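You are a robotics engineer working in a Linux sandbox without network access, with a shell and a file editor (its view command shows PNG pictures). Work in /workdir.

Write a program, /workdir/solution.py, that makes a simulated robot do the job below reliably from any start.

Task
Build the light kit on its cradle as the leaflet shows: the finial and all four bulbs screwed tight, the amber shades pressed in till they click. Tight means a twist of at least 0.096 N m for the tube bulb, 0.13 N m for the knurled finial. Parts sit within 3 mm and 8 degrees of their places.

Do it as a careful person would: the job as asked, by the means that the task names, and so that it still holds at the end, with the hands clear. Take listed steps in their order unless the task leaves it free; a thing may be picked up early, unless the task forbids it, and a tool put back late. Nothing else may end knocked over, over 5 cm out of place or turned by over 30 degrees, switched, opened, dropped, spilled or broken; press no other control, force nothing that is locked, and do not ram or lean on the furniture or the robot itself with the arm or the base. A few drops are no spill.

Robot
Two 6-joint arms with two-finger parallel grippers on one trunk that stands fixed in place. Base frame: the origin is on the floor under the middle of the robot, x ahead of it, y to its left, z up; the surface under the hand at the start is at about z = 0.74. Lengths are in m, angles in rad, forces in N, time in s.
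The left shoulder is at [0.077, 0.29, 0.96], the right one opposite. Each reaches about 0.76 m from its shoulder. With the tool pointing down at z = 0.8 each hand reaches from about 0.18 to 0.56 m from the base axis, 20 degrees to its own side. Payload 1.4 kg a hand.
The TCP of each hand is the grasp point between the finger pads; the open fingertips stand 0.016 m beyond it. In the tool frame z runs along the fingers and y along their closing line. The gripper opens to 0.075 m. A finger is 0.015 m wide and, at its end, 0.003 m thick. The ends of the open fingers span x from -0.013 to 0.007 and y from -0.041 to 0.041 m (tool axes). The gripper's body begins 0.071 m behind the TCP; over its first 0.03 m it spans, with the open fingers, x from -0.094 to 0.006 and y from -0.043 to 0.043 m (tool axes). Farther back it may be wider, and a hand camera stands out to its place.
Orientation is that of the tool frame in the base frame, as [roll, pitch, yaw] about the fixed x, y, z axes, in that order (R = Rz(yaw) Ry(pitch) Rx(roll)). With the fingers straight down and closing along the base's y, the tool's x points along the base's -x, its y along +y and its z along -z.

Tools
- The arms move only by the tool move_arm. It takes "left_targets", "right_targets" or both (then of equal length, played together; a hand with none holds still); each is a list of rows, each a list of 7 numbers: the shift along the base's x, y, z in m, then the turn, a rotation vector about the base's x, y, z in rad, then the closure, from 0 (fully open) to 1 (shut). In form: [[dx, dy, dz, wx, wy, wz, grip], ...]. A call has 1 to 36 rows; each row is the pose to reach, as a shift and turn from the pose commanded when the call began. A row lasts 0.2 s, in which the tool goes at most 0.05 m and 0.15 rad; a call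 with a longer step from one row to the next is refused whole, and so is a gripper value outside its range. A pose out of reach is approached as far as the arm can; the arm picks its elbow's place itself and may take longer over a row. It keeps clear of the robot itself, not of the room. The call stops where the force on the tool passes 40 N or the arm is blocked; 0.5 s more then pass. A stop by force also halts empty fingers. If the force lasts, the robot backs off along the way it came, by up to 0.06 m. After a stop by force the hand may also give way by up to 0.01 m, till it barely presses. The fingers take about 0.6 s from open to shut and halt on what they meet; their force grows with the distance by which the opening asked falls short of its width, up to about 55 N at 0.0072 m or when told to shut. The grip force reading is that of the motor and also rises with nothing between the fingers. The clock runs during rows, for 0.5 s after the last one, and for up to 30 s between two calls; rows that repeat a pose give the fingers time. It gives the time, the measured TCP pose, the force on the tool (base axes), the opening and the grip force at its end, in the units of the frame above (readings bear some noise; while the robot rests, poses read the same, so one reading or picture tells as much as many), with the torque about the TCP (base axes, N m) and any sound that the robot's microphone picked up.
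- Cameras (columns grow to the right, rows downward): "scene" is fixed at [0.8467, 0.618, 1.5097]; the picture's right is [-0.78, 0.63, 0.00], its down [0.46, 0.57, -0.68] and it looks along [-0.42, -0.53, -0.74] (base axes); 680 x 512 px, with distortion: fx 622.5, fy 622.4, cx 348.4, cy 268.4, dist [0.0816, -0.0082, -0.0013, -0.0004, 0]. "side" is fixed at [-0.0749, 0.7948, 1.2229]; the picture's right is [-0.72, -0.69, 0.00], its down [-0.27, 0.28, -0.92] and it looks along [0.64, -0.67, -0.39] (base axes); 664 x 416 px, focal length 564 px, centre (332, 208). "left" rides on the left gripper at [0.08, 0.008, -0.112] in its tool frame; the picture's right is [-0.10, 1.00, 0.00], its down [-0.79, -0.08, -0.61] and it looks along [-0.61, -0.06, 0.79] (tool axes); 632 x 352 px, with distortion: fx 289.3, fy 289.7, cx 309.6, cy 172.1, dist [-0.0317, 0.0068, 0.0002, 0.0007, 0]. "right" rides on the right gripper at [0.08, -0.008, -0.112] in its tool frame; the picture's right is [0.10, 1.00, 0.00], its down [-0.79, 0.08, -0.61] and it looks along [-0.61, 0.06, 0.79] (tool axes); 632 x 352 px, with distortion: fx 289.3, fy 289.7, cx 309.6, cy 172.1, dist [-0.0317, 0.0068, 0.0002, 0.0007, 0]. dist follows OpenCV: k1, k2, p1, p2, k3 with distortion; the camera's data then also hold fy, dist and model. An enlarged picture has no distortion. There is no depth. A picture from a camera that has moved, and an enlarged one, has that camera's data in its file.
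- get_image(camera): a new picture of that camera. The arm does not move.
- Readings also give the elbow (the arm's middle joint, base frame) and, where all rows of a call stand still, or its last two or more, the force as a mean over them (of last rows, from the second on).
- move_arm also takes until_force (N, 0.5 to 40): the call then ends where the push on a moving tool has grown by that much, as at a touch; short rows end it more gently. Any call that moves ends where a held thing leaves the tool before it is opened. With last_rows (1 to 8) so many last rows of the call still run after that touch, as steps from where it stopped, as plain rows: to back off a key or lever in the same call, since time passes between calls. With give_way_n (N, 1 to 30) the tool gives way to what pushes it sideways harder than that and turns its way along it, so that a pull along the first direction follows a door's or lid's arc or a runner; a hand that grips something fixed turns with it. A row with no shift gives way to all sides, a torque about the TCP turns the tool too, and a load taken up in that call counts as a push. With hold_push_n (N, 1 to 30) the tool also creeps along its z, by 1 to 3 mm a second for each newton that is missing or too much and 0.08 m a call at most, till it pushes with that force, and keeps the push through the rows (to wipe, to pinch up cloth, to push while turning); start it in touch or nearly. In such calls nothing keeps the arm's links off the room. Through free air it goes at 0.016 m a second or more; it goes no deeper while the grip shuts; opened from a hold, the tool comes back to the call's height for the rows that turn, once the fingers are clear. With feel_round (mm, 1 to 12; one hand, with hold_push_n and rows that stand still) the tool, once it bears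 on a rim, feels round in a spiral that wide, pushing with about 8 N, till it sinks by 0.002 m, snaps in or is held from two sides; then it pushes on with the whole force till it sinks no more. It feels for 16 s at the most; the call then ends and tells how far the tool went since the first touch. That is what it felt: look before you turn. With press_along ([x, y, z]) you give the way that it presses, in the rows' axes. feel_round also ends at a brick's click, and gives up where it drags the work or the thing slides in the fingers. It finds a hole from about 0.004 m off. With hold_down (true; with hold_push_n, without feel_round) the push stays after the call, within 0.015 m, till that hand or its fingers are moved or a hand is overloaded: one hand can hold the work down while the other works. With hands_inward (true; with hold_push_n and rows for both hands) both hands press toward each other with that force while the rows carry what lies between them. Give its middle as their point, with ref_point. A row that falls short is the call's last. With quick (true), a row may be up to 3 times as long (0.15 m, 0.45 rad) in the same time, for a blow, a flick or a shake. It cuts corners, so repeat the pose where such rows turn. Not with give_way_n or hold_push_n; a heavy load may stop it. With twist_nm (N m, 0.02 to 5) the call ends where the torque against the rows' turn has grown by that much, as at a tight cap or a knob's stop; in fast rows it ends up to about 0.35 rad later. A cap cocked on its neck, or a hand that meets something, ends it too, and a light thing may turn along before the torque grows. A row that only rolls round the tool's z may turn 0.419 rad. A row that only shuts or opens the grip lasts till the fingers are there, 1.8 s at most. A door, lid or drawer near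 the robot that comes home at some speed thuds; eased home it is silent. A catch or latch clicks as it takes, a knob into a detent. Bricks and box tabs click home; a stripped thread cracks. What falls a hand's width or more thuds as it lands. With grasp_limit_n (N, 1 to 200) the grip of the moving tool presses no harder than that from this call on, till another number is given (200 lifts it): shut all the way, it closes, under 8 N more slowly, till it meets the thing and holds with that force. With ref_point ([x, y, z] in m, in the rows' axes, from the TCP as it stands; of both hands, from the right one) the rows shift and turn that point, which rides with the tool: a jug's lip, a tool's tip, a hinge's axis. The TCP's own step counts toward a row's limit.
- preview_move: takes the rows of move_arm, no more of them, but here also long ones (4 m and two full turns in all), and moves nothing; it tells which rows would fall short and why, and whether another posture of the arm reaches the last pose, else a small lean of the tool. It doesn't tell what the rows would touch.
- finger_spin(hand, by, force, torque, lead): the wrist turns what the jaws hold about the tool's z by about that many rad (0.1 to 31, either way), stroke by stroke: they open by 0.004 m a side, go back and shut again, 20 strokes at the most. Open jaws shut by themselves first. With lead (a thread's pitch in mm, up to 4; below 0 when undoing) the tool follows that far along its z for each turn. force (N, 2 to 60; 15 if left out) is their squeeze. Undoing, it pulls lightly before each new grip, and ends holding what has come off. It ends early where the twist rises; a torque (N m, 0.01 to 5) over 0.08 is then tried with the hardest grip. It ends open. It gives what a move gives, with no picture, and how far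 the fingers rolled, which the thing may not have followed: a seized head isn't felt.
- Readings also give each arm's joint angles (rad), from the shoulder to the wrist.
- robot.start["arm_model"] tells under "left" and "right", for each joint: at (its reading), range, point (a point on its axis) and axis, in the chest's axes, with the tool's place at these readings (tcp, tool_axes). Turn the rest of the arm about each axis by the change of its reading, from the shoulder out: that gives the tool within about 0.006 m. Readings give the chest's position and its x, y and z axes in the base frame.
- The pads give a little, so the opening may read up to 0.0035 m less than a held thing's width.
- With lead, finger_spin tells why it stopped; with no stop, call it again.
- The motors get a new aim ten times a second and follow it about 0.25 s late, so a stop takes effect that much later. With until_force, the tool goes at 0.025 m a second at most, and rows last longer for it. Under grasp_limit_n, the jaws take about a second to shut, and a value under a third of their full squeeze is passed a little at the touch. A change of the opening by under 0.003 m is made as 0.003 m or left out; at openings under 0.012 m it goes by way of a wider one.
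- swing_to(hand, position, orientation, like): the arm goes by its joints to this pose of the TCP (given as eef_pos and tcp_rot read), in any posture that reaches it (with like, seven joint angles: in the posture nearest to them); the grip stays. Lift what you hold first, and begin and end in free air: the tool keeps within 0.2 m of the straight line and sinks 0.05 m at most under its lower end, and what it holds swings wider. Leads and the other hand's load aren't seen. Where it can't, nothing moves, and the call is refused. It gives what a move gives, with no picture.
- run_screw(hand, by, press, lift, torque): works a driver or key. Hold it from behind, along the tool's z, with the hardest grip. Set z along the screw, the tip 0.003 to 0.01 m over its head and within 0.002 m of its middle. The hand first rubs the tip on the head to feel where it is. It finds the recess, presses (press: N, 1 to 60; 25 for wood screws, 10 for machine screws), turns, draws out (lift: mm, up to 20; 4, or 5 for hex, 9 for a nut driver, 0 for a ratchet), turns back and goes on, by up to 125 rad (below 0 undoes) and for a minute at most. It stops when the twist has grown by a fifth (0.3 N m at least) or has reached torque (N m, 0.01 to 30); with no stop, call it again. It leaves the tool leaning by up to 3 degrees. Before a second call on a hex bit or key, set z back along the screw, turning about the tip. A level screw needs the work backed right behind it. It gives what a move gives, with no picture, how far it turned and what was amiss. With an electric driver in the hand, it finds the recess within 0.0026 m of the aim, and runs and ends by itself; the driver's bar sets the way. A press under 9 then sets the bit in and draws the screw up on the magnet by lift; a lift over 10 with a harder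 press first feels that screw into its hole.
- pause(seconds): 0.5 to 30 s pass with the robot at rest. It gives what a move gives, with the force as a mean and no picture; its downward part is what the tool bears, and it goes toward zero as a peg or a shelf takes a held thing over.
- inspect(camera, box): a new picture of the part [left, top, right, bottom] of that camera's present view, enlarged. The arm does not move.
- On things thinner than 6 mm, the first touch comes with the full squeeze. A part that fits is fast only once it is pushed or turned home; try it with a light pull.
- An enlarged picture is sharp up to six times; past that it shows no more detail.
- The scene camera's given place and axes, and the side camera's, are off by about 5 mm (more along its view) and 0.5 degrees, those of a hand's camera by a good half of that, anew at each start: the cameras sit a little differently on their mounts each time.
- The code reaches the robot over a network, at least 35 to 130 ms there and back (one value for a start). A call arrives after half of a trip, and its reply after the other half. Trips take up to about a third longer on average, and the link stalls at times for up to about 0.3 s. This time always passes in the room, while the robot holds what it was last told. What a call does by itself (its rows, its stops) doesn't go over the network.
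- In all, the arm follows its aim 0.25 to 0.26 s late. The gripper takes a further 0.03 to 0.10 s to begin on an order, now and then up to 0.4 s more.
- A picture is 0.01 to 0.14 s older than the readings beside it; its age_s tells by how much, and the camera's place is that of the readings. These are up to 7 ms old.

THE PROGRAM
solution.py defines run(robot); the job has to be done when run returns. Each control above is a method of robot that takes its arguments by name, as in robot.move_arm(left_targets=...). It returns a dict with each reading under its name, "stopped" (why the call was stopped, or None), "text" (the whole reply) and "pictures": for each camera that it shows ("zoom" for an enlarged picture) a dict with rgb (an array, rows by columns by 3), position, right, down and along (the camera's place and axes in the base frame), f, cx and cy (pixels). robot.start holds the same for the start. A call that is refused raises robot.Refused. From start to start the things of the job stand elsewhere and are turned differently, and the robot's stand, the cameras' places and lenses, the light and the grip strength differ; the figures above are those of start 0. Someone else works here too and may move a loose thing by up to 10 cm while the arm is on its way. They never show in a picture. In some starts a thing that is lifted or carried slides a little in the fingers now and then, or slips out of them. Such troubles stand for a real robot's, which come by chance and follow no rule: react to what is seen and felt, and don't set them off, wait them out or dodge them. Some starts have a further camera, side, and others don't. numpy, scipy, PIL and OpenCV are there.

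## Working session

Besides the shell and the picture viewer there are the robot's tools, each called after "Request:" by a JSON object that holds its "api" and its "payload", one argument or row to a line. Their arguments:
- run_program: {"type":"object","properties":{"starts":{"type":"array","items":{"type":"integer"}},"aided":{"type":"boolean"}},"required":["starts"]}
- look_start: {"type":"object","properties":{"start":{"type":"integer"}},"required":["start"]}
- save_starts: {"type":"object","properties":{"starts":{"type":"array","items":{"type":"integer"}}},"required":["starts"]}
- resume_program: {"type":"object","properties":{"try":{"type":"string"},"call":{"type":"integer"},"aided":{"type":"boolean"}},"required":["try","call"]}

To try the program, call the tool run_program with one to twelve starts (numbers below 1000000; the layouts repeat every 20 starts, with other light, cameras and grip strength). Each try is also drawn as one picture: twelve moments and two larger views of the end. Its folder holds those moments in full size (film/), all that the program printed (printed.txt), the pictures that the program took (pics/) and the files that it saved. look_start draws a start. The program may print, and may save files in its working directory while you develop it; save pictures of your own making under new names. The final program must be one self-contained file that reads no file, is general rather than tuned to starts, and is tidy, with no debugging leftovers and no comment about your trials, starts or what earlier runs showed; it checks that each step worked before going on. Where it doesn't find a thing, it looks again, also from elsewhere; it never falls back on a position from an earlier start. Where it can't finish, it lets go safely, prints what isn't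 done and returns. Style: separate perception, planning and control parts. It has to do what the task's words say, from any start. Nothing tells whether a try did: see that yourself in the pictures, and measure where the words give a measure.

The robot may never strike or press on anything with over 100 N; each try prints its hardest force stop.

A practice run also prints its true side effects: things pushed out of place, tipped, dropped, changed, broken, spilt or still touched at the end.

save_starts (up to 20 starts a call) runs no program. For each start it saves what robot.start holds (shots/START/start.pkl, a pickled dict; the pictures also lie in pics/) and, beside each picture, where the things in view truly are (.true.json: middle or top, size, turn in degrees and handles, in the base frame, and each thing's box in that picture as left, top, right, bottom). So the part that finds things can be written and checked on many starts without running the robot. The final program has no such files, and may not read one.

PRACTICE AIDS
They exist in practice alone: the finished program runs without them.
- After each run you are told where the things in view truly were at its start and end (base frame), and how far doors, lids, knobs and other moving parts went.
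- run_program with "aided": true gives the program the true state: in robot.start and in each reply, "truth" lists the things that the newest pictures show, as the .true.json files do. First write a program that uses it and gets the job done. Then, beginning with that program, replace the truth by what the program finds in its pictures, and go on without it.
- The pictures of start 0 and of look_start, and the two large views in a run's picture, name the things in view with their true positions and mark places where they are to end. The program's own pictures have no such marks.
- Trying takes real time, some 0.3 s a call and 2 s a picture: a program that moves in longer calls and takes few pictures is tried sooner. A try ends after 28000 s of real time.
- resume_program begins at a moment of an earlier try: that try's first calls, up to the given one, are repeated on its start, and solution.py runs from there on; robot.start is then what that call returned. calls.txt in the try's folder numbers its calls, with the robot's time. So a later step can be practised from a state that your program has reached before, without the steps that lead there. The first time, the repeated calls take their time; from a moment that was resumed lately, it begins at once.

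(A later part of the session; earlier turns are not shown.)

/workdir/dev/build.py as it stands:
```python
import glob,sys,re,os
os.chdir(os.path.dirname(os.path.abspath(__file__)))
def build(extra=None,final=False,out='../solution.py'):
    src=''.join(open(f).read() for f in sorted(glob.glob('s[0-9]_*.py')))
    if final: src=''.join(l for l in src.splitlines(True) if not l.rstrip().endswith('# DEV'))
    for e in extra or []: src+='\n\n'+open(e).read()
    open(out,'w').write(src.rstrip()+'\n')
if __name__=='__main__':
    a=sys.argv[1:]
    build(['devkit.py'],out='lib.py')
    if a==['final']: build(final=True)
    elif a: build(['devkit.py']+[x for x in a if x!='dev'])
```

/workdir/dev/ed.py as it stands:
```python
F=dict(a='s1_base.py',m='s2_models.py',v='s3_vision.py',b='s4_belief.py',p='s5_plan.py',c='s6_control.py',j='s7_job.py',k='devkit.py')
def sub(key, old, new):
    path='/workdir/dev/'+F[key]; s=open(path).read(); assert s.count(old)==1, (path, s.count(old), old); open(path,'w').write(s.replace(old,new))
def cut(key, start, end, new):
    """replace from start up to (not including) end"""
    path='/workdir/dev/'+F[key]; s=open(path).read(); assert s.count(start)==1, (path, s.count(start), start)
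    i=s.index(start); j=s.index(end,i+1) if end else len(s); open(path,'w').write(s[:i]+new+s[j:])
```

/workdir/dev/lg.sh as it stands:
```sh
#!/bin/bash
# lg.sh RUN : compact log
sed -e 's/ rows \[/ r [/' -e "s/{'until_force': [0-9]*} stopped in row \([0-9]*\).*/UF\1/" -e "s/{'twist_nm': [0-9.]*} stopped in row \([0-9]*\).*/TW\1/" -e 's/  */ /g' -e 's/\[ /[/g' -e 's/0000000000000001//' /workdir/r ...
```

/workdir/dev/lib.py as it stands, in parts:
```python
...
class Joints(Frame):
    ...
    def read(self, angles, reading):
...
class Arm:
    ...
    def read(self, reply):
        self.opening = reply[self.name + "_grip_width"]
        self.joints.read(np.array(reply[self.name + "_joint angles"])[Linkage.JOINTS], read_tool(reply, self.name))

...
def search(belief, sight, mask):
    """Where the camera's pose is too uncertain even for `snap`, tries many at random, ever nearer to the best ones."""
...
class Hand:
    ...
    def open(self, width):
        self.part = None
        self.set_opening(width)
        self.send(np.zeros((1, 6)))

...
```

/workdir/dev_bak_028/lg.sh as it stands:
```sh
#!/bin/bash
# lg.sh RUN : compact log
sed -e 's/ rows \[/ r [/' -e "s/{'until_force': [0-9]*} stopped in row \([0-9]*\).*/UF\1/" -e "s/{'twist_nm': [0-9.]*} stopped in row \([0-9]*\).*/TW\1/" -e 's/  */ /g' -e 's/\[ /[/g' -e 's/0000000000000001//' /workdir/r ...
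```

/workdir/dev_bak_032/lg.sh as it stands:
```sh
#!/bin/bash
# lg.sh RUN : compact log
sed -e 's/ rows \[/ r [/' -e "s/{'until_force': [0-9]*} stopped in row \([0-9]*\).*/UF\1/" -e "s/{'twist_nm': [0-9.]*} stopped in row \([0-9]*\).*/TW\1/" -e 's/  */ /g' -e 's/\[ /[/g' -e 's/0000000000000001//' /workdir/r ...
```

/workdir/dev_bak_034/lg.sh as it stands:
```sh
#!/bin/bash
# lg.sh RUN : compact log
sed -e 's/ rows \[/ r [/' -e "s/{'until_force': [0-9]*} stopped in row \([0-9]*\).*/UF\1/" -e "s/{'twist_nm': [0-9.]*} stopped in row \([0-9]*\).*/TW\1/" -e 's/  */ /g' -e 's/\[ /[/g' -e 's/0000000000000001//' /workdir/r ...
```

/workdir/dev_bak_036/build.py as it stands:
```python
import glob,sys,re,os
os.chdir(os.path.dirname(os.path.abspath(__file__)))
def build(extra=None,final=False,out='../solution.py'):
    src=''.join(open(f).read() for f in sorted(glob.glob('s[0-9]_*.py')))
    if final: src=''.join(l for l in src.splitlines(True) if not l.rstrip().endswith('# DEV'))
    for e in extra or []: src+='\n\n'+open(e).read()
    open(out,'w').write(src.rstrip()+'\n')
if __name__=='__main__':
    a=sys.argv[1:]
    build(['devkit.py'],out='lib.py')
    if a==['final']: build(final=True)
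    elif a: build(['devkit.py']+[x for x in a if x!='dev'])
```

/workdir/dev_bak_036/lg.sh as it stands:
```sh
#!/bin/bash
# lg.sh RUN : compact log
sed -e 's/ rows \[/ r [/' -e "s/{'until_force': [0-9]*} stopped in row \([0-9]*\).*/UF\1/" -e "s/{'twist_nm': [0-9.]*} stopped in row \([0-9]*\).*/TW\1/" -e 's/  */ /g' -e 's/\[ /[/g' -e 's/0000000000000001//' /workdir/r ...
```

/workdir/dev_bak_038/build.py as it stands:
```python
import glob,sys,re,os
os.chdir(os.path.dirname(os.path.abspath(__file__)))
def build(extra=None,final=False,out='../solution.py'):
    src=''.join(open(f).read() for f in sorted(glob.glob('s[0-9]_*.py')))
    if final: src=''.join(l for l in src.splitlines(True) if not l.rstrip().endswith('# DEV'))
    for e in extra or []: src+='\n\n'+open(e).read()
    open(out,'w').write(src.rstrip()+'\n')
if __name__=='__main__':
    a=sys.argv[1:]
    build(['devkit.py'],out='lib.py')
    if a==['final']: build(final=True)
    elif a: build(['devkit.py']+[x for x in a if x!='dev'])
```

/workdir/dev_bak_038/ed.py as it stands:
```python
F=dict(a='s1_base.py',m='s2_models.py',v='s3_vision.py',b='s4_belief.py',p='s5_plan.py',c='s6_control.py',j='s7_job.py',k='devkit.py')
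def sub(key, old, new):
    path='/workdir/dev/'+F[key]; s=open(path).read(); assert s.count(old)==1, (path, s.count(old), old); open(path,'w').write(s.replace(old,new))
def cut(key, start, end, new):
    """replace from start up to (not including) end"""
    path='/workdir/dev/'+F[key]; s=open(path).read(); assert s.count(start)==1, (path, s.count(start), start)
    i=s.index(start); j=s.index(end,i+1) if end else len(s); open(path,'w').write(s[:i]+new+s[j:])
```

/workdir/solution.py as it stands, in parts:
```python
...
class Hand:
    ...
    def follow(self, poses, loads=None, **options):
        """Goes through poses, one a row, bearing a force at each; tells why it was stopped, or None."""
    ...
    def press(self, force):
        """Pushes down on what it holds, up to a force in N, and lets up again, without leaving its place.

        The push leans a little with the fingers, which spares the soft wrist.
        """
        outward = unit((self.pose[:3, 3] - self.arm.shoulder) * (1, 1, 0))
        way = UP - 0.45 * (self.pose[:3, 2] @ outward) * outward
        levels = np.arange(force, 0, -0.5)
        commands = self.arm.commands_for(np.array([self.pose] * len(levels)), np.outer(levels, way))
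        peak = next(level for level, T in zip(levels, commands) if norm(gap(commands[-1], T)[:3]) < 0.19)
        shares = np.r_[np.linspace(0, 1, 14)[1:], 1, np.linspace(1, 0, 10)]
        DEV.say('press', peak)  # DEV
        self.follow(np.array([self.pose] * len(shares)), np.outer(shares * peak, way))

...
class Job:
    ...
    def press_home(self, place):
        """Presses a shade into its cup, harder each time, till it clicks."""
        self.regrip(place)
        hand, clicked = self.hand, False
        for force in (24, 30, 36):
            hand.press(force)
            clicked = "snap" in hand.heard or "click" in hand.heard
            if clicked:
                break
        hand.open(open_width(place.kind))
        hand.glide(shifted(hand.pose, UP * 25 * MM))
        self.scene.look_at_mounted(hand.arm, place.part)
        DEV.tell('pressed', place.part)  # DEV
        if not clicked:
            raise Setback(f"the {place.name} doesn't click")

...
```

```bash
cd /workdir; rm -rf dev_bak_039; mkdir dev_bak_039; cp dev/s[0-9]_*.py dev/devkit.py dev_bak_039/; grep -c "ASTRAY" runs/039_start*/log.txt | tr '\n' ' '; echo; dev/lg.sh 039_start115 150 | awk '/Done: neck/,/Done: finial/' | grep -v "   rival\|   lean\|stroke\|TW" | head -90
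```

```text
runs/039_start105/log.txt:0 runs/039_start112/log.txt:0 runs/039_start113/log.txt:0 runs/039_start114/log.txt:0 runs/039_start115/log.txt:0 runs/039_start116/log.txt:0 runs/039_start117/log.txt:0 runs/039_start118/log.txt:0 runs/039_start119/log.txt:0 runs/039_start120/log.txt:0 runs/039_start121/log.txt:0 runs/039_start122/log.txt:0 
Done: neck
[129 146s] PLAN finial left [-140. -68.] c0.81 h9 l25 b11 -35/25 -15/25 [-100. 65.]
[132 150s] seen #46 finial [-140.1 -67.9 0.2] tilt [-0. 0.] sup 0.68
[136 154s] seen #47 finial [-140.1 -67.9 0.2] tilt [-0. 0.] sup 0.40
[136 154s] line [1.5 1.52 0.61 -3.15 -3.49 5.35]
[142 159s] look 48 left 867 pts 0.72 bulb0.24
[142 159s] held #48 finial [-143.1 -66. 32.9] tilt [0.9 -0.5] sup 0.64
[143 162s] l 22 r [-126.25 -6.09 135.97] F [-0.2 1.1 -1.3] T [-0.01 0. 0.01] w 0.0 g 42 stopped in row 6 (left hand): the held thing left the tool; th
Setback: the finial left the fingers
[148 167s] rivals 4 4 0.33
[149 167s] rival finial [-106. -30. 0.] [0. 0. 1.] 0.55 0.66
[149 167s] rival finial [-116. -26. 11.] [0.94 -0.33 0. ] 0.51 0.66
[149 167s] rival finial [-97. -25. 11.] [-0.88 -0.48 0. ] 0.31 0.54
[149 167s] rival finial [-108. -21. 11.] [0.13 -0.99 0. ] 0.30 0.52
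[149 167s] lean finial [-107. -30. 2.] [0.11 0.12 0.99] 0.75 0.71
[149 167s] lean finial [-116. -26. 18.] [0.87 -0.3 -0.39] 0.79 0.72
[149 167s] look 50 left 250 pts 0.75 bulb0.23
[149 167s] fitted #50 finial [-115.7 -25.8 16.9] tilt [0.86 -0.29 -0.42] sup 0.95
[149 167s] missing []
[149 167s] PLAN board[-155. 136. 11.][0. -1. 0.] left [-116. -26.][0.86 -0.29 -0.42] c2.74 h9 l130 b9 -13/15 -90/40 [0. 0.]
[152 201s] seen #51 finial [-115.8 -25.8 16.6] tilt [0.85 -0.29 -0.43] sup 0.72
[156 205s] seen #52 finial [-115.4 -25.9 16.3] tilt [0.84 -0.31 -0.45] sup 0.51
[156 205s] line [1.63 -1.18 -0.97 -3.6 13.97 -21.82]
[161 210s] held #53 finial [-116.1 -24.7 49.6] tilt [0.8 -0.32 -0.51] sup 0.81
[172 223s] over #55 finial [-154.6 136. 16.6] tilt [-0. -1. -0.] sup 0.72
[173 224s] l 2 r [-154.18 134.51 19.53] F [0.4 1.2 1.5] T [0.02 -0.03 0.03] w 20.5 g 56 UF2
[174 226s] l 1 r [-154.23 134.71 19.52] F [0.6 -0.9 -0.4] T [0.02 0.04 -0.01] w 20.5 g 56 UF1
[174 226s] down #55 finial [-154.2 135.6 12.4] tilt [-0. -1. -0.] sup 0.72
[177 228s] JUMP finial 0.16>0.10 [4. -8. 0. 0. 0. 0.]
[178 228s] seen #56 finial [-151. 133.2 11.2] tilt [0.02 -1. 0.07] sup 0.49
[178 228s] PLAN finial left [-151. 133.][0.02 -1. 0.07] c2.32 h9 l45 b12 -89/-41 -15/45 [-100. 65.]
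[180 233s] JUMP finial 0.31>0.16 [0. -3. 0. 0. 0. 0.]
[181 233s] seen #57 finial [-150.9 130.7 10.9] tilt [-0.04 -0.99 0.11] sup 0.76
[185 237s] seen #58 finial [-150.8 130.6 10.8] tilt [-0.05 -0.99 0.1 ] sup 0.70
[185 237s] line [-2.53 1.5 -4.39 24.56 8.7 -5.14]
[189 242s] JUMP finial 0.27>0.20 [-0.06 -1.38 -5.86 -104.59 5.27 -0.64]
[190 242s] held #59 finial [-151.7 132. 37.7] tilt [-0.05 -1. 0.07] sup 0.60
[199 257s] over #61 finial [-0.1 -0.8 103.3] tilt [-0.2 -0.1] sup 0.77
[200 258s] l 2 r [-6.06 -14.19 115.18] F [-0.3 0.9 0.2] T [0. -0.02 0. ] w 20.8 g 56 UF2
[201 260s] l 1 r [-6.15 -13.86 114.89] F [-1.9 1. 0. ] T [-0.02 -0.02 0. ] w 20.8 g 56 UF1
[201 260s] down #61 finial [0.8 0.2 96.9] tilt [-0.4 -0.3] sup 0.77
[203 260s] sits #62 finial [2.1 -0.7 97.1] tilt [-0.6 -0.2] sup 0.82
[212 268s] over #64 finial [0.1 -1.9 102.5] tilt [-0. 0.2] sup 0.78
[213 269s] l 2 r [-7.17 -15.44 115.05] F [-0.5 0.8 -0.3] T [0.02 0.02 -0.02] w 20.8 g 56 UF2
[214 270s] l 1 r [-6.77 -15.32 115.04] F [0. -0.7 -0.3] T [0.03 0.03 0. ] w 20.8 g 56 UF1
[214 270s] down #64 finial [0.2 -1.3 97. ] tilt [-0.2 -0.1] sup 0.78
[216 270s] sits #65 finial [0.6 -1.7 96.5] tilt [-0. 0.2] sup 0.75
[221 280s] JUMP finial 0.12>0.06 [0. 0. 11. 0. 0. 0.]
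[222 280s] look 66 left 1097 pts 0.74 finial0.05
[222 280s] unseen #66 finial [0. 0. 106.5] tilt [-0. -0.] sup 0.05
Setback: the finial isn't where it should be
[227 288s] rivals 5 5 0.35
[228 288s] rival finial [0. 130. 11.] [0.13 0.99 0. ] 0.37 0.72
[228 288s] rival finial [8. 137. 11.] [-0.9 0.44 0. ] 0.36 0.63
[228 288s] rival finial [-4. 133. 11.] [0.53 0.85 0. ] 0.49 0.72
[228 288s] rival finial [-1. 138. 0.] [0. 0. 1.] 0.30 0.66
[228 288s] rival finial [-8. 143. 11.] [0.96 -0.3 0. ] 0.29 0.59
[228 288s] lean finial [-9. 132. 22.] [0.52 0.75 -0.4 ] 0.74 0.79
[228 288s] lean finial [-8. 132. 21.] [0.48 0.8 -0.36] 0.67 0.79
[228 288s] look 68 left 307 pts 0.77 shade0.00
[228 288s] fitted #68 finial [-9.3 132.4 22.4] tilt [0.54 0.71 -0.45] sup 0.67
[228 288s] missing []
[228 288s] PLAN board[-158. -36. 0.][0. 0. 1.] left [-25. 175.] c0.05 h78 l10 b0 5/10 -30/10 [-145. 80.]
[231 304s] seen #69 shade [-25.2 175.1 -0.6] tilt [0. -0.] sup 0.95
[235 308s] look 70 left 1183 pts 0.81 finial0.04
[236 308s] audit finial [-9.17 132.47 22.15] sup 0.04 score 0.26
[236 308s] seen #70 shade [-25.2 175.1 -0.7] tilt [0.1 -0. ] sup 0.93
[236 308s] line [-1.29 -1.23 -3.23 -3.39 5.7 -4.38]
[241 313s] look 71 left 1378 pts 0.77 finial0.08
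[241 313s] held #71 shade [-29.7 175.2 28.4] tilt [1.4 0.2] sup 0.85
[249 325s] over #73 shade [-157.3 -37. 6.3] tilt [0. -0.1] sup 0.85
[250 326s] l 2 r [-158. -36.95 75.25] F [0.9 -0.5 0.5] T [0.02 0.02 -0.02] w 58.1 g 44 UF2
[250 326s] down #73 shade [-157.4 -37.3 -1.1] tilt [-0.1 0. ] sup 0.85
[254 329s] seen #74 shade [-158.7 -36.3 -0.4] tilt [0.2 -0.2] sup 0.93
[254 329s] PLAN board[-155. 266. 11.][0. 1. 0.] left [-9. 133.][0.54 0.71 -0.44] c3.50 h9 l135 b10 61/17 90/45 [0. 0.]
[257 363s] look 75 left 618 pts 0.54 finial0.00
[258 363s] audit finial [-9.02 132.5 21.87] sup 0.00 score 0.07
[258 363s] unseen #75 finial [-9. 132.5 21.9] tilt [0.54 0.71 -0.44] sup 0.00
Setback: the finial isn't where it should be
[263 371s] look 76 left 951 pts 0.79 shade0.03
[263 371s] rivals 5 5 0.36
[264 371s] rival finial [-13. 173. 0.] [0. 0. 1.] 0.59 0.23
[264 371s] rival finial [-23. 174. 11.] [0.99 -0.11 0. ] 0.56 0.23
[264 371s] rival finial [-5. 171. 11.] [-0.99 0.1 0. ] 0.45 0.20
[264 371s] rival finial [-8. 164. 11.] [-0.5 0.87 0. ] 0.34 0.19
[264 371s] rival finial [-22. 178. 11.] [0.86 -0.51 0. ] 0.38 0.22
[264 371s] lean finial [-15. 174. 3.] [0.11 -0.21 0.97] 0.83 0.25
[264 371s] lean finial [-23. 173. 16.] [0.9 -0.15 -0.41] 0.85 0.25
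[264 371s] fitted #77 finial [-12.8 172.4 -0. ] tilt [0. -0.] sup 0.46
[264 371s] missing []
```

```bash
cd /workdir; dev/lg.sh 039_start118 170 | awk '/Done: near left bulb/,/Done: far right shade/' | tail -32; echo; dev/lg.sh 039_start116 150 | awk '/Done: near left cup/,/Done: far right sleeve/'; dev/lg.sh 039_start115 150 | awk '/Done: near right bulb/,/Done: near left bulb/' | head -50
```

```text
Done: near left bulb
[1032 1470s] PLAN far right shade left [-26. 270.] c1.39 h78 l55 b0 10/55 -20/55 [-60. -20.]
[1035 1476s] seen #201 shade [-26.3 270.3 -0.2] tilt [-0.1 -0. ] sup 0.65
[1038 1480s] seen #202 shade [-26.3 270.3 -0.2] tilt [-0.1 -0. ] sup 0.65
[1038 1480s] line [-0.15 -0.9 -1.81 1.83 0.12 1.29]
[1046 1486s] look 203 left 760 pts 0.62 shade0.02
[1046 1486s] held #203 shade [-33.1 267.8 31.5] tilt [1.4 0.4] sup 0.67
[1057 1500s] over #205 shade [74.6 -74.5 151.6] tilt [-0.1 0.1] sup 0.62
[1059 1504s] down #205 shade [75.3 -73.8 72.7] tilt [-0.2 0.3] sup 0.62
[1065 1509s] over #207 shade [74.3 -73.8 66. ] tilt [-0.2 -0.1] sup 0.79
[1067 1511s] down #207 shade [74.4 -74.4 50.2] tilt [-0.2 -0.1] sup 0.79
[1071 1513s] seen #208 shade [74.4 -74.5 50.6] tilt [-0.7 0.4] sup 0.98
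[1071 1513s] PLAN far right shade left [74. -75.] c0.94 h78 l45 b0 -20/46 -20/45 [-65. -20.]
[1074 1516s] seen #209 shade [74.4 -74.6 50.7] tilt [-0.7 0.4] sup 0.65
[1078 1520s] seen #210 shade [74.5 -74.5 50.1] tilt [-0.7 0.3] sup 0.82
[1078 1520s] line [-2.38 -0.1 -4.62 2.86 -0.38 0.81]
[1080 1523s] press 24.0
[1081 1528s] press 28.0
[1082 1532s] l 24 r [82.9 -78.28 126.42] F [-2.6 1.3 4.5] T [-0.02 -0.08 -0.04] w 56.6 g 39 stops so far: 1 stopped in row 15 (left hand): the arm was blocked; the comman
[1082 1532s] press 27.0
[1083 1536s] l 24 r [83.28 -79.04 125.65] F [-4.2 1. 5.9] T [0.01 0.02 0.01] w 56.6 g 38 stops so far: 2 stopped in row 14 (left hand): the arm was blocked; the commanded
[1087 1538s] pressed #211 shade [74.3 -74.4 50.9] tilt [-0.3 0.2] sup 0.63
Setback: the far right shade doesn't click
[1090 1541s] PLAN far right shade left [74. -74.] c0.94 h78 l45 b0 -20/45 -20/45 [-65. -20.]
[1093 1543s] seen #212 shade [74.4 -74.4 50.3] tilt [-0.3 0.2] sup 0.70
[1096 1546s] seen #213 shade [74.4 -74.4 50.3] tilt [-0.4 0.2] sup 0.78
[1096 1546s] line [0.03 0.79 -6.24 4.18 4.59 2.05]
[1100 1551s] press 24.0
[1101 1556s] l 24 r [76.33 -74.51 127.45] F [0.5 0.3 0.1] T [-0.05 0. -0.03] w 56.5 g 42 heard: snap stops so far: 2
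[1105 1558s] pressed #214 shade [74.5 -74.3 49.6] tilt [-0.3 0.1] sup 0.73
Done: far right shade

Done: near left cup
[499 658s] PLAN far right sleeve left [-110. 310.] c0.93 h24 l45 b12 25/45 -20/45 [-65. -15.]
[501 664s] JUMP sleeve 0.41>0.23 [0. 2. 0. 0. 0. 0.]
[502 664s] seen #104 sleeve [-110.1 310.4 -0.1] tilt [-0.1 0.1] sup 0.90
[506 668s] seen #105 sleeve [-110.2 310.3 -0.2] tilt [-0.1 0.1] sup 0.88
[506 668s] line [-0.66 -2.03 -1.3 2.54 -2.49 -4.1 ]
[513 674s] look 106 left 672 pts 0.85 shade0.24
[513 674s] held #106 sleeve [-109.8 308.4 36.6] tilt [-0.1 0.2] sup 0.94
[523 687s] over #108 sleeve [74.4 -74.3 87.2] tilt [0.2 0.1] sup 0.74
[524 688s] l 5 r [66.67 -71.76 113.06] F [-0.4 0.1 0.2] T [-0.02 0. -0.01] w 25.6 g 14 UF3
[525 691s] l 5 r [66.87 -71.28 79.79] F [0. 0.6 1.2] T [0. -0.02 0. ] w 25.6 g 14 UF5
[525 691s] down #108 sleeve [74.9 -74.2 48.2] tilt [-0.2 0.2] sup 0.74
[529 693s] seen #109 sleeve [74.7 -74. 48.3] tilt [0.8 -0.5] sup 0.82
Done: far right sleeve
Done: near right bulb
[1148 1687s] PLAN near left bulb left [-110. -125.] c0.57 h46 l5 b0 -80/5 -10/5 [-125. 100.]
[1152 1697s] seen #231 bulb [-109.8 -124.5 3.5] tilt [0.1 -0. ] sup 0.88
[1156 1702s] seen #232 bulb [-109.8 -124.6 3.5] tilt [0.1 -0.1] sup 0.54
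[1156 1702s] line [0.4 1.77 -4.51 9.18 4.19 14.08]
[1162 1708s] unsettled [-0.44 -0.28 0.01 -0.24 4.36 -0.63] [-0.06 -1.14 6.82 -2.73 -10.29 -7.76]
[1165 1711s] JUMP bulb 0.22>0.17 [0.53 -3.04 2.05 -68.78 -11.95 0.08]
[1166 1711s] held #233 bulb [-109.3 -125.2 44.1] tilt [-0.9 4.4] sup 0.50
[1172 1723s] moving 1.7391562352366383
[1177 1727s] over #235 bulb [-74.5 74.3 89.2] tilt [0. 0.3] sup 0.45
[1178 1729s] l 2 r [-75.24 74.96 124.64] F [0.3 -0.3 -1. ] T [0.03 -0.02 -0.01] w 30.8 g 16 UF2
[1179 1730s] l 1 r [-75.37 74.94 124.63] F [0.2 0.5 -0.4] T [0.02 0.03 0. ] w 30.8 g 17 UF1
[1179 1730s] down #235 bulb [-75.8 74.2 81.8] tilt [0.3 0.2] sup 0.45
[1181 1730s] sits #236 bulb [-74.3 73.9 81.6] tilt [0.2 0.5] sup 0.48
[1183 1732s] moving 1.5463693619715808
[1190 1738s] over #238 bulb [-74.9 72.3 87.5] tilt [0.5 -0.2] sup 0.44
[1191 1739s] l 2 r [-75.36 74.09 124.38] F [-0.7 -1.6 -0.3] T [0. 0.01 0.01] w 30.8 g 16 UF2
[1192 1740s] l 1 r [-75.51 73.82 124.02] F [-0.2 -0.4 -1. ] T [0.03 0.01 0.03] w 30.8 g 16 UF1
[1192 1740s] down #238 bulb [-75.9 73.6 81. ] tilt [0.1 -0.2] sup 0.44
[1193 1740s] moving 1.513666835201447
[1195 1740s] sits #239 bulb [-74.4 73.9 81.3] tilt [0.1 0.1] sup 0.54
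[1200 1745s] moving 1.5134922140875446
[1205 1749s] over #241 bulb [-73.6 74.2 88.6] tilt [-0.2 0.2] sup 0.48
[1206 1750s] l 2 r [-75.01 75.4 124.28] F [-0.4 -0.7 -0.5] T [0.03 -0.01 -0.03] w 30.8 g 16 UF2
[1207 1751s] l 1 r [-74.91 75.28 124.28] F [0.3 -0.4 -0.4] T [-0.03 0.01 -0.01] w 30.8 g 17 UF1
[1207 1751s] down #241 bulb [-75.5 75.1 81.1] tilt [0.4 -0.1] sup 0.48
[1209 1751s] sits #242 bulb [-74.4 74.7 81.6] tilt [0.6 -0.8] sup 0.43
[1211 1754s] moving 1.7160011749509472
[1221 1762s] over #244 bulb [-73.2 70.6 87.7] tilt [0. -0.] sup 0.54
[1222 1763s] l 2 r [-72.85 70.78 130.62] F [0.4 -0.3 -0.6] T [0.01 -0.02 0.03] w 30.8 g 16 UF2
[1222 1763s] down #244 bulb [-73.1 70.2 87.8] tilt [0. 0.1] sup 0.54
[1224 1763s] sits #245 bulb [-72.1 70.4 87.8] tilt [0. 0.1] sup 0.54
[1226 1765s] moving 1.722689758136044
[1235 1772s] over #247 bulb [-74.8 76.1 86.5] tilt [0.1 -0. ] sup 0.53
[1236 1774s] l 2 r [-74.93 75.06 124.26] F [-0.6 -0.1 0.8] T [0.04 0.1 0.05] w 30.8 g 16 UF2
[1237 1775s] l 1 r [-74.83 75.34 124.1 ] F [-0.4 -1.4 1.2] T [0.03 0.01 0.01] w 30.8 g 17 UF1
[1237 1775s] down #247 bulb [-75.4 74.7 81.1] tilt [0.4 0.3] sup 0.53
[1239 1775s] sits #248 bulb [-74.1 73.5 81. ] tilt [0.3 0.5] sup 0.34
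Setback: the bulb doesn't go down onto the near left bulb
[1251 1792s] over #250 bulb [-110.4 -124. 22.5] tilt [0.2 -0.6] sup 0.47
[1252 1794s] l 3 r [-109.06 -125.05 50.55] F [-1. 0.9 -0.4] T [-0.01 0.02 0.02] w 30.8 g 16 UF3
[1253 1795s] l 1 r [-109.52 -125.51 50.45] F [0.2 0.4 -0.8] T [0.02 0.03 -0.01] w 30.8 g 16 UF1
[1253 1795s] down #250 bulb [-109.3 -124.9 6.1] tilt [0. -0.2] sup 0.47
[1257 1797s] seen #251 bulb [-109.6 -125. 3.4] tilt [0. -0.4] sup 0.64
[1257 1797s] PLAN near left bulb left [-110. -125.] c0.53 h46 l5 b0 -75/5 -10/5 [-125. 100.]
[1260 1801s] seen #252 bulb [-109.4 -125.1 3.4] tilt [-0. -0.4] sup 0.91
[1262 1805s] moving 1.7547611414255944
[1264 1805s] seen #253 bulb [-109.5 -124.7 3.5] tilt [-0. -0.5] sup 0.49
[1264 1805s] line [-1.34 -0.42 -4.5 5.2 8.83 -3.77]
[1269 1811s] held #254 bulb [-110.9 -125. 36.6] tilt [-0.4 2.5] sup 0.48
```

View /workdir/runs/039_start116/film.png

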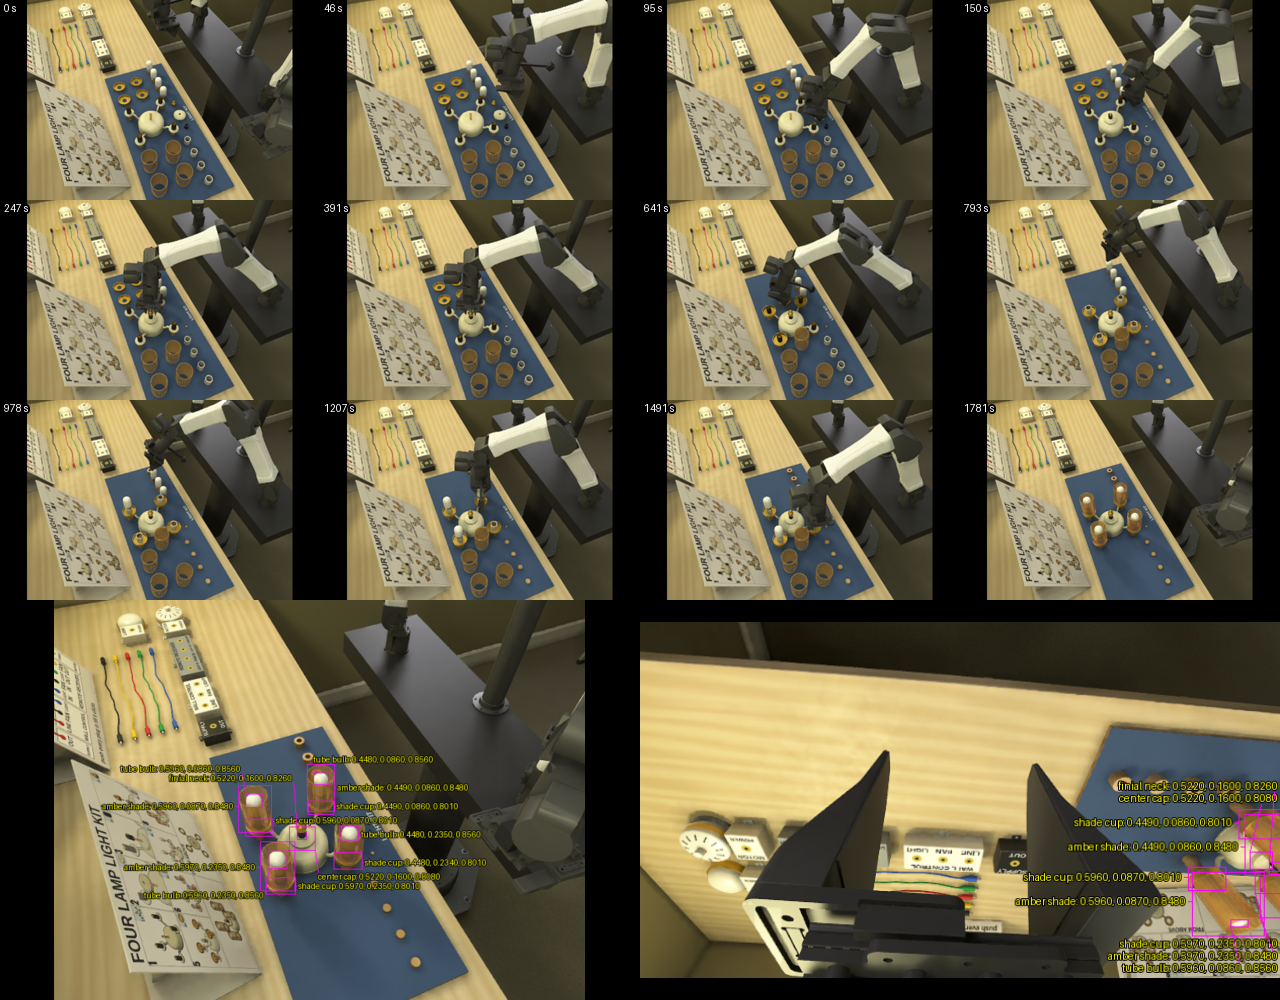

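```bash
cd /workdir; python3 - <<'E'
import glob,re,collections
C=collections.Counter(); odd=[]
for f in sorted(glob.glob('runs/0[23]*_start*/log.txt')):
    L=open(f).read().split('\n'); name=None; seq=[]
    for l in L:
        m=re.search(r'PLAN (\w+ \w+) shade',l)
        if m: name=m.group(1)
        m=re.search(r'\] press ([\d.]+)',l)
        if m: seq.append(m.group(1))
        if 'blocked' in l and seq: seq[-1]+='B'
        if 'heard: snap' in l and seq: seq[-1]+='!'
        if l.startswith('Done') and 'shade' in l:
            C[name,' '.join(seq)]+=1
            if seq!=['24.0!']: odd.append((f[5:-8],name,seq))
            seq=[]
for k,v in sorted(C.items()): print(k,v)
print(odd)
E
grep -n "blocked" runs/039_start118/log.txt | cut -c1-420; grep -n "def plan_work" -A32 dev/s5_plan.py; grep -n "GRIPS" -A10 dev/s2_models.py | head -40
```

```text
('far left', '') 20
('far left', '24.0!') 59
('far right', '') 19
('far right', '24.0 28.0B 27.0B 24.0!') 1
('far right', '24.0!') 58
('near left', '') 19
('near left', '24.0!') 58
('near right', '') 20
('near right', '24.0!') 59
[('028_start60', 'far right', []), ('028_start60', 'far left', []), ('028_start60', 'near right', []), ('028_start60', 'near left', []), ('028_start61', 'far right', []), ('028_start61', 'far left', []), ('028_start61', 'near right', []), ('028_start61', 'near left', []), ('028_start62', 'far right', []), ('028_start62', 'far left', []), ('028_start62', 'near right', []), ('028_start62', 'near left', []), ('028_start63', 'far right', []), ('028_start63', 'far left', []), ('028_start63', 'near right', []), ('028_start63', 'near left', []), ('028_start64', 'far right', []), ('028_start64', 'far left', []), ('028_start64', 'near right', []), ('028_start64', 'near left', []), ('028_start65', 'far right',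 []), ('028_start65', 'far left', []), ('028_start65', 'near right', []), ('028_start65', 'near left', []), ('028_start66', 'far left', []), ('028_start66', 'near right', []), ('028_start66', 'near left', []), ('028_start67', 'far right', []), ('028_start67', 'far left', []), ('028_start67', 'near right', []), ('028_start67', 'near left', []), ('034_start40', 'far right', []), ('034_start40', 'far left', []), ('034_start40', 'near right', []), ('034_start40', 'near left', []), ('034_start41', 'far right', []), ('034_start41', 'far left', []), ('034_start41', 'near right', []), ('034_start41', 'near left', []), ('034_start42', 'far right', []), ('034_start42', 'far left', []), ('034_start42', 'near right', []), ('034_start42', 'near left', []), ('034_start43', 'far right', []), ('034_start43', 'far left', []), ('034_start43', 'near right', []), ('034_start43', 'near left', []), ('034_start60', 'far right', []), ('034_start60', 'far left', []), ('034_start60', 'near right', []), ('034_start60', 'near left', []), ('034_start61', 'far right', []), ('034_start61', 'far left', []), ('034_start61', 'near right', []), ('034_start61', 'near left', []), ('034_start62', 'far right', []), ('034_start62', 'far left', []), ('034_start62', 'near right', []), ('034_start63', 'far right', []), ('034_start63', 'far left', []), ('034_start63', 'near right', []), ('034_start63', 'near left', []), ('034_start64', 'far right', []), ('034_start64', 'far left', []), ('034_start64', 'near right', []), ('034_start64', 'near left', []), ('034_start65', 'far right', []), ('034_start65', 'far left', []), ('034_start65', 'near right', []), ('034_start65', 'near left', []), ('034_start66', 'far right', []), ('034_start66', 'far left', []), ('034_start66', 'near right', []), ('034_start66', 'near left',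 []), ('034_start67', 'far right', []), ('034_start67', 'far left', []), ('034_start67', 'near right', []), ('034_start67', 'near left', []), ('039_start118', 'far right', ['24.0', '28.0B', '27.0B', '24.0!'])]
396:[1082 1532s] l 24 rows [ 82.9  -78.28 126.42] F [-2.6  1.3  4.5] T [-0.02 -0.08 -0.04] w 56.6 g 39  stops so far: 1 stopped in row 15 (left hand): the arm was blocked; the commanded pose is now the measured one
398:[1083 1536s] l 24 rows [ 83.28 -79.04 125.65] F [-4.2  1.   5.9] T [0.01 0.02 0.01] w 56.6 g 38  stops so far: 2 stopped in row 14 (left hand): the arm was blocked; the commanded pose is now the measured one
373:def plan_work(scene, place, active, margin):
374-    """The best way to grip the part at a place in order to screw or press it home, or None."""
375-    at, room = place.at(place.part.foot[2]), Room(open_width(place.kind), scene.without(place.part), margin)
376-    plans = plan_transfers(scene.arms.values(), place.kind, Site(at, room), Site(at, room, 0.01), place.kind in THREADS)
377-    return min(plans, key=lambda plan: plan.cost + (plan.arm is not active), default=None)
378-
379-
380-def yaw_of(tool):
381-    return np.arctan2(-tool[..., 0, 1], tool[..., 1, 1])
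382-
383-
384-def blend(start, goal, shares):
385-    """Poses between two others; the yaw never passes through the backward direction."""
386-    yaws = yaw_of(start), yaw_of(goal)
387-    a, b = (turn(-yaw * UP) @ T[:3, :3] for yaw, T in zip(yaws, (start, goal)))
388-    shares = np.asarray(shares)[:, None]
389-    axes = turn((yaws[0] + shares * (yaws[1] - yaws[0])) * UP) @ turn(shares * rotvec(b @ a.T)) @ a
390-    return pose(axes, start[:3, 3] + shares * (goal[:3, 3] - start[:3, 3]))
391-
392-
393-def plan_route(arm, start, goal, points, relief):
394-    """Poses that lead straight up from `start`, in a low arch over a relief, and straight down to `goal`."""
395-    shares = np.linspace(0, 1, 60)
396-    route = blend(start, goal, shares)
397-    for _ in range(2):      # the higher the hand goes, the more it may have to lean
398-        needed = route[:, 2, 3] + np.maximum(30 * MM - relief.headroom(within_limits(arm, route), points), 0)
399-        corners = np.vstack([np.c_[shares, needed], (0.5, -10)])
400-        arch = np.sort(ConvexHull(corners).vertices)[:-1]
401-        route[:, 2, 3] = np.interp(shares, *corners[arch].T)
402-    return np.concatenate([[start], route, [goal]])
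403-
404-
405-def lifting_pose(arm, part, goal, points, relief):
```

```bash
cd /workdir/dev; PYTHONPATH=. python3 - <<'E'
from ed import *
sub('c','''        self.follow(np.array([self.pose] * len(shares)), np.outer(shares * peak, way))''','''        return self.follow(np.array([self.pose] * len(shares)), np.outer(shares * peak, way))''')
sub('c','''        The push leans a little with the fingers, which spares the soft wrist.
''','''        The push leans a little with the fingers, which spares the soft wrist. Tells why it was stopped, or None.
''')
sub('j','''            hand.press(force)
            clicked = "snap" in hand.heard or "click" in hand.heard
            if clicked:
''','''            stop = hand.press(force)
            clicked = "snap" in hand.heard or "click" in hand.heard
            if clicked or stop:
''')
E
python3 build.py final; cd ..; wc -l solution.py; awk 'length>120{print FILENAME": "FNR": "length}' solution.py; grep -n "DEV\|print(\|open(\|pickle\|start [0-9]\|run 0" solution.py | grep -v "hand.open\|def open"; python3 -m pyflakes solution.py 2>&1 | head; python3 - <<'E'
import ast,re
src=open('/workdir/solution.py').read(); t=ast.parse(src)
names=[n.name for n in ast.walk(t) if isinstance(n,(ast.FunctionDef,ast.ClassDef))]+[x.id for n in t.body if isinstance(n,ast.Assign) for tg in n.targets for x in ast.walk(tg) if isinstance(x,ast.Name)]
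print([n for n in set(names) if len(re.findall(r'\b'+n+r'\b',src))<2])
for f in ast.walk(t):
    if isinstance(f,ast.FunctionDef):
        st={x.id for x in ast.walk(f) if isinstance(x,ast.Name) and isinstance(x.ctx,ast.Store)}|{a.arg for a in f.args.args}; ld={x.id for x in ast.walk(f) if isinstance(x,ast.Name) and isinstance(x.ctx,ast.Load)}
        if st-ld-{'_','self'}: print(f.name,st-ld-{'_','self'})
E
sed -n 110,302p solution.py
```

```text
2382 solution.py
2364:            print("Setback:", trouble)
2370:                print("Done:", self.todo.pop(0).name)
2378:        print("Not done: " + ", ".join(place.name for place in self.todo) if self.todo else "The light kit is built.")
python3.13: No module named pyflakes
['__len__', '__getitem__']
contour {'spacing', 'view'}

# ============================================================================
# Models of the things
# ============================================================================

COLOURS = {name: np.array(rgb, float) for name, rgb in dict(
    cream=(235, 230, 185), white=(240, 240, 228), black=(50, 50, 45), brass=(225, 175, 65),
    wood=(165, 115, 60), amber=(200, 125, 40), board=(62, 86, 115), table=(235, 208, 145),
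    hole=(70, 65, 45), grey=(170, 165, 145), rim=(330, 260, 90)).items()}


class Shape:
    """A solid of revolution about z.

    Each row is (radius, height, colour) in mm; the rows go from below up the
    outside, and a row's colour holds until the next row. A clear shape lets light
    through, a shiny one mirrors its surroundings, and a rounded one has no creases.
    """

    def __init__(self, *rows, clear=False, shiny=False, rounded=False, ends_alike=False):
        self.clear, self.shiny, self.ends_alike = clear, shiny, ends_alike
        self.paint = np.array([COLOURS[row[2]] for row in rows[:-1]])
        profile = np.array([row[:2] for row in rows], float) * MM
        self.r, self.z = profile.T
        step = np.diff(profile, axis=0)
        self.normal = unit(step[:, ::-1] * (1, -1))
        self.rise = np.where(np.abs(step[:, 1]) < 1e-5, 1e-5, step[:, 1])
        self.slope = step[:, 0] / self.rise
        self.radius, self.height = self.r.max(), self.z.max()
        self.flat = self.height < self.radius
        before, after = np.roll(self.normal, 1, axis=0), self.normal
        self.crease = ((before * after).sum(1) < np.cos(36 * DEG)) & (not rounded) | \
                      (np.roll(self.paint, 1, axis=0) != self.paint).any(1)

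    def lowest(self, at):
        """The height of its lowest point at a pose, or at each of a stack of poses."""
        upward = at[..., 2, 2, None]
        return at[..., 2, 3] + (self.z * upward - self.r * np.sqrt(np.maximum(1 - upward ** 2, 0))).min(-1)

    def resting(self, spot, tilt, direction=0.0):
        """Its pose with its middle over a spot on the ground, and its top tilted toward a direction."""
        axes = turn(direction * UP) @ turn([0, tilt, 0])
        return pose(axes, spot - axes[:, 2] * (1, 1, 0) * self.height / 2 - UP * self.lowest(pose(axes)))

    def contour(self, eye, spacing):
        """Points and tangents of the outline and the creases, as seen from the point eye."""
        far, bearing = np.hypot(*eye[:2]), np.arctan2(eye[1], eye[0])
        out = []
        for i, (nr, nz) in enumerate(self.normal):
            r, z = self.r[i], self.z[i]
            if r > MM:
                count = max(10, int(2 * np.pi * r / spacing))
                a = np.arange(count) * 2 * np.pi / count
                seen = [n[0] * (far * np.cos(a) - r) + n[1] * (eye[2] - z) > 0 for n in self.normal[[i - 1, i]]]
                a = a[seen[0] | seen[1] if self.crease[i] else seen[0] ^ seen[1]] + bearing
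                c, s = np.cos(a), np.sin(a)
                out.append(np.c_[r * c, r * s, z + 0 * a, -s, c, 0 * a])
            grazing = (r - nz * (eye[2] - z) / nr) / far if nr > 0.05 else 2
            if abs(grazing) < 1:
                dr, dz = self.r[i + 1] - r, self.z[i + 1] - z
                count = max(1, round(np.hypot(dr, dz) / spacing))
                f = (np.arange(count) + 0.5) / count
                for a in bearing + np.arccos(grazing) * np.array([-1, 1]):
                    way = np.array([dr * np.cos(a), dr * np.sin(a), dz])
                    points = (r * np.cos(a), r * np.sin(a), z) + f[:, None] * way
                    out.append(np.c_[points, np.tile(unit(way), (count, 1))])
        out = np.vstack(out)
        return out[:, :3], out[:, 3:]

    def crossings(self, eye, rays):
        """Distance at which each ray enters through each band of the profile (inf: it doesn't)."""
        r_eye = self.r[:-1] + self.slope * (eye[2] - self.z[:-1])
        widen = rays[:, 2:] * self.slope
        a = (rays[:, :2] ** 2).sum(1)[:, None] - widen ** 2
        b = (rays[:, :2] @ eye[:2])[:, None] - r_eye * widen
        disc = b * b - a * (eye[:2] @ eye[:2] - r_eye ** 2)
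        t = (-b - np.sign(self.rise) * np.sqrt(np.abs(disc))) / a
        share = (eye[2] + t * rays[:, 2:] - self.z[:-1]) / self.rise
        return np.where((disc > 0) & (share >= 0) & (share <= 1) & (t > 0), t, np.inf)


SHAPES = dict(
    cap=Shape((4.5, 0, "cream"), (28, 0, "grey"), (28, 8, "cream"), (23, 12.3, "cream"), (12, 13.8, "cream"),
              (4.5, 14, "hole"), (4.5, 0, None)),
    neck=Shape((4.5, 0, "black"), (9, 0, "black"), (9, 22, "black"), (4.5, 22, "black"), (4.5, 0, None),
               ends_alike=True),
    finial=Shape((0, 0, "brass"), (9.2, 0, "brass"), (11, 2.5, "brass"), (11, 14, "brass"), (9.5, 17, "brass"),
                 (5, 20, "brass"), (6.2, 24, "brass"), (3.9, 29.1, "brass"), (0, 30.9, None),
                 shiny=True, rounded=True),
    cup=Shape((10.9, 0, "brass"), (29, 0, "brass"), (29, 12.8, "brass"), (27.6, 12.8, "brass"), (27.6, 2, "brass"),
              (10.9, 2, "brass"), (10.9, 0, None)),
    sleeve=Shape((10.7, 0, "white"), (13, 0, "white"), (13, 34, "white"), (10.7, 34, "grey"), (10.7, 0, None),
                 ends_alike=True),
    bulb=Shape((0, 0, "grey"), (7, 0, "grey"), (7, 14, "white"), (9.6, 18.5, "white"), (14.5, 25.5, "white"),
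               (16, 31.4, "white"), (16, 62.2, "white"), (14.5, 69.2, "white"), (9.2, 74.6, "white"),
               (5, 76.2, "white"), (0, 76.4, None)),
    shade=Shape((24.2, 0, "amber"), (25.3, 0, "amber"), (25.3, 11.5, "amber"), (29.4, 21.5, "amber"),
                (29.4, 100, "rim"), (26.5, 100, "amber"), (26.5, 21.5, "amber"), (24.2, 11.5, "amber"),
                (24.2, 0, None), clear=True),
    holder=Shape((7.7, 0, "wood"), (14, 0, "wood"), (14, 18, "wood"), (7.7, 18, "wood"), (7.7, 0, None)),
    peg=Shape((0, 0, "wood"), (8.8, 0, "wood"), (8.8, 7, "wood"), (0, 7, None)),
    pin=Shape((0, 0, "wood"), (3.7, 0, "wood"), (3.7, 9, "wood"), (0, 9, None)),
    body=Shape((0, 0, "cream"), (57, 0, "cream"), (57, 3.8, "cream"), (56, 5, "cream"), (56, 32, "cream"),
               (53, 42, "cream"), (47.7, 46.5, "cream"), (42, 49.8, "cream"), (25, 51.5, "cream"), (0, 52, None)),
    stud=Shape((0, 52, "brass"), (3.9, 52, "brass"), (3.9, 95.8, "brass"), (1.7, 97.5, "brass"), (0, 97.5, None),
               rounded=True),
    socket=Shape((0, 0, "wood"), (12, 0, "wood"), (12, 42, "cream"), (21, 42, "grey"), (21, 46, "cream"),
                 (10, 46, "black"), (10, 81.6, "black"), (8.9, 83.8, "black"), (7.8, 83.8, "brass"),
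                 (7.8, 65.5, "brass"), (0, 65.5, None)),
)
PARTS = dict(cap=1, neck=1, finial=1, cup=4, sleeve=4, bulb=4, shade=4)
STANDS = dict(bulb="holder", sleeve="peg", neck="pin")      # what keeps a part upright on the board
HOLDER_FLOOR = 3 * MM

# The kit's own frame lies on the board under the stud; x points away from the board's lettering.
SOCKET_SPOTS = 0.105 * np.sqrt(0.5) * np.array([[1, -1, 0], [1, 1, 0], [-1, -1, 0], [-1, 1, 0]])
BOARD = np.array([[-0.195, -0.359], [0.124, -0.359], [0.124, 0.359], [-0.195, 0.359]])
GROUND = BOARD.min(0) - (0.025, 0.05), BOARD.max(0) + (0.015, 0.08)    # free table; the leaflet stands behind it
TABLE = -9 * MM

# A finger, in tool axes, with y counted outward from its gripping face.
FINGER_BLOCKS = [np.array(block) * MM for block in (
    [(x, y, z) for x, z, thick in ((7, 16, 3), (-9, 16, 3), (7, -16, 9), (-36, -16, 9)) for y in (0, thick)],
    [(x, y, z) for x, z, thick in ((7, -16, 9), (-36, -16, 9), (7, -52, 25), (-70, -52, 25),
                                   (7, -70, 26), (-94, -70, 26)) for y in (0, thick)])]
FINGERTIPS = np.array([(7, 0, 16), (-9, 0, 16)]) * MM       # the corners at its end
PALM_BLOCK = np.array(list(itertools.product((-94, 7), (-50, 50), (-101, -63)))) * MM
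# Its straight edges that the hand camera sees: two ends, and a point on the finger's side of the edge.
FINGER_EDGES = np.array([[(5.6, 3.67, 10.2), (5.7, 7.82, -12.5), (0, 2, -10)],
                         [(5.9, 10.8, -19.6), (5.7, 23.5, -49.5), (0, 5, -30)],
                         [(-7.8, -0.28, 12.7), (-41.4, 1.31, -24.2), (0, 4, -20)],
                         [(6.51, 0.87, 13.7), (6.65, 2.43, 14.34), (0, 2, 0)]]) * MM


def on_finger(points, side, opening):
    return points * (1, side, 1) + (0, side * opening / 2, 0)


class Linkage:
    """The six joints of an arm, in the base frame: a swing, three parallel hinges, and two at the wrist."""
    JOINTS = [0, 1, 3, 4, 5, 6]
    WEIGHTS = (15.0, 10.0, 4.0, 8.0)    # N: upper arm, forearm, wrist, hand
    STIFFNESS = np.array([80.0, 80.0, 80.0, 10.0, 10.0, 10.0])  # N m per rad

    def __init__(self, model, chest):
        self.rest, self.range = (np.array(model[key], float)[self.JOINTS] for key in ("at", "range"))
        self.points = carry(chest, np.array(model["point"])[self.JOINTS])
        self.axes = unit(np.array(model["axis"], float)[self.JOINTS]) @ chest[:3, :3].T
        self.home = chest @ pose(nearest_rotation(np.array(model["tool_axes"]).T), model["tcp"])
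        self.wrist = self.points[5] + self.axes[5] * ((self.points[4] - self.points[5]) @ self.axes[5])

    def forward(self, angles):
        """The tool's pose, and a point and the direction of each joint's axis."""
        T, points, axes = np.eye(4), [], []
        for point, axis, angle in zip(self.points, self.axes, angles - self.rest):
            points.append(carry(T, point))
            axes.append(T[:3, :3] @ axis)
            T = T @ hinge(point, axis * angle)
        return T @ self.home, np.array(points), np.array(axes)

    def loads(self, angles):
        """The torque that the arm's own weight puts on each joint."""
        tool, p, axes = self.forward(angles)
        centres = np.array([(p[1] + p[2]) / 2, (p[2] + p[3]) / 2, p[4], carry(tool, (-0.044, 0, -0.11))])
        moments = np.cross(centres - p[:, None], -UP) * np.array(self.WEIGHTS)[:, None]
        borne = np.array([1, 2, 3, 5]) >= np.arange(6)[:, None]
        return ((moments * borne[..., None]).sum(1) * axes).sum(1)

    def torques(self, angles, force):
        """The torque that a force on the tool puts on each joint."""
        tool, p, axes = self.forward(angles)
        return (np.cross(tool[:3, 3] - p, force) * axes).sum(1)

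    def inverse(self, tools):
        """Joint angles for a stack of tool poses, and how far the elbow is bent (0: out of reach)."""
        p, a = self.points, self.axes
        motion = tools @ inv(self.home)
        swing = angle_about(a[0], self.wrist - p[0], carry(motion, self.wrist) - p[0])
        motion = hinge(p[0], -swing[:, None] * a[0]) @ motion
        finger_way = motion[:, :3, :3] @ a[5]
        pitch = angle_about(a[1], a[5], finger_way)
        tilt = turn(pitch[:, None] * a[1])
        side = angle_about(tilt @ a[4], tilt @ a[5], finger_way)
        roll = angle_about(finger_way, tilt @ a[4], motion[:, :3, :3] @ a[4])
        span = carry(motion, self.wrist) - tilt @ (self.wrist - p[3]) - p[1]
        upper, fore = p[2] - p[1], p[3] - p[2]
        cosine = (norm(span) ** 2 - upper @ upper - fore @ fore) / (2 * norm(upper) * norm(fore))
        bend = np.arccos(np.clip(cosine, -1, 1))
        elbow = bend - angle_about(a[1], upper, fore)
        lift = angle_about(a[1], upper + turn(elbow[:, None] * a[1]) @ fore, span)
        return self.rest + np.c_[swing, lift, elbow, pitch - lift - elbow, side, roll], bend

# ============================================================================
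```

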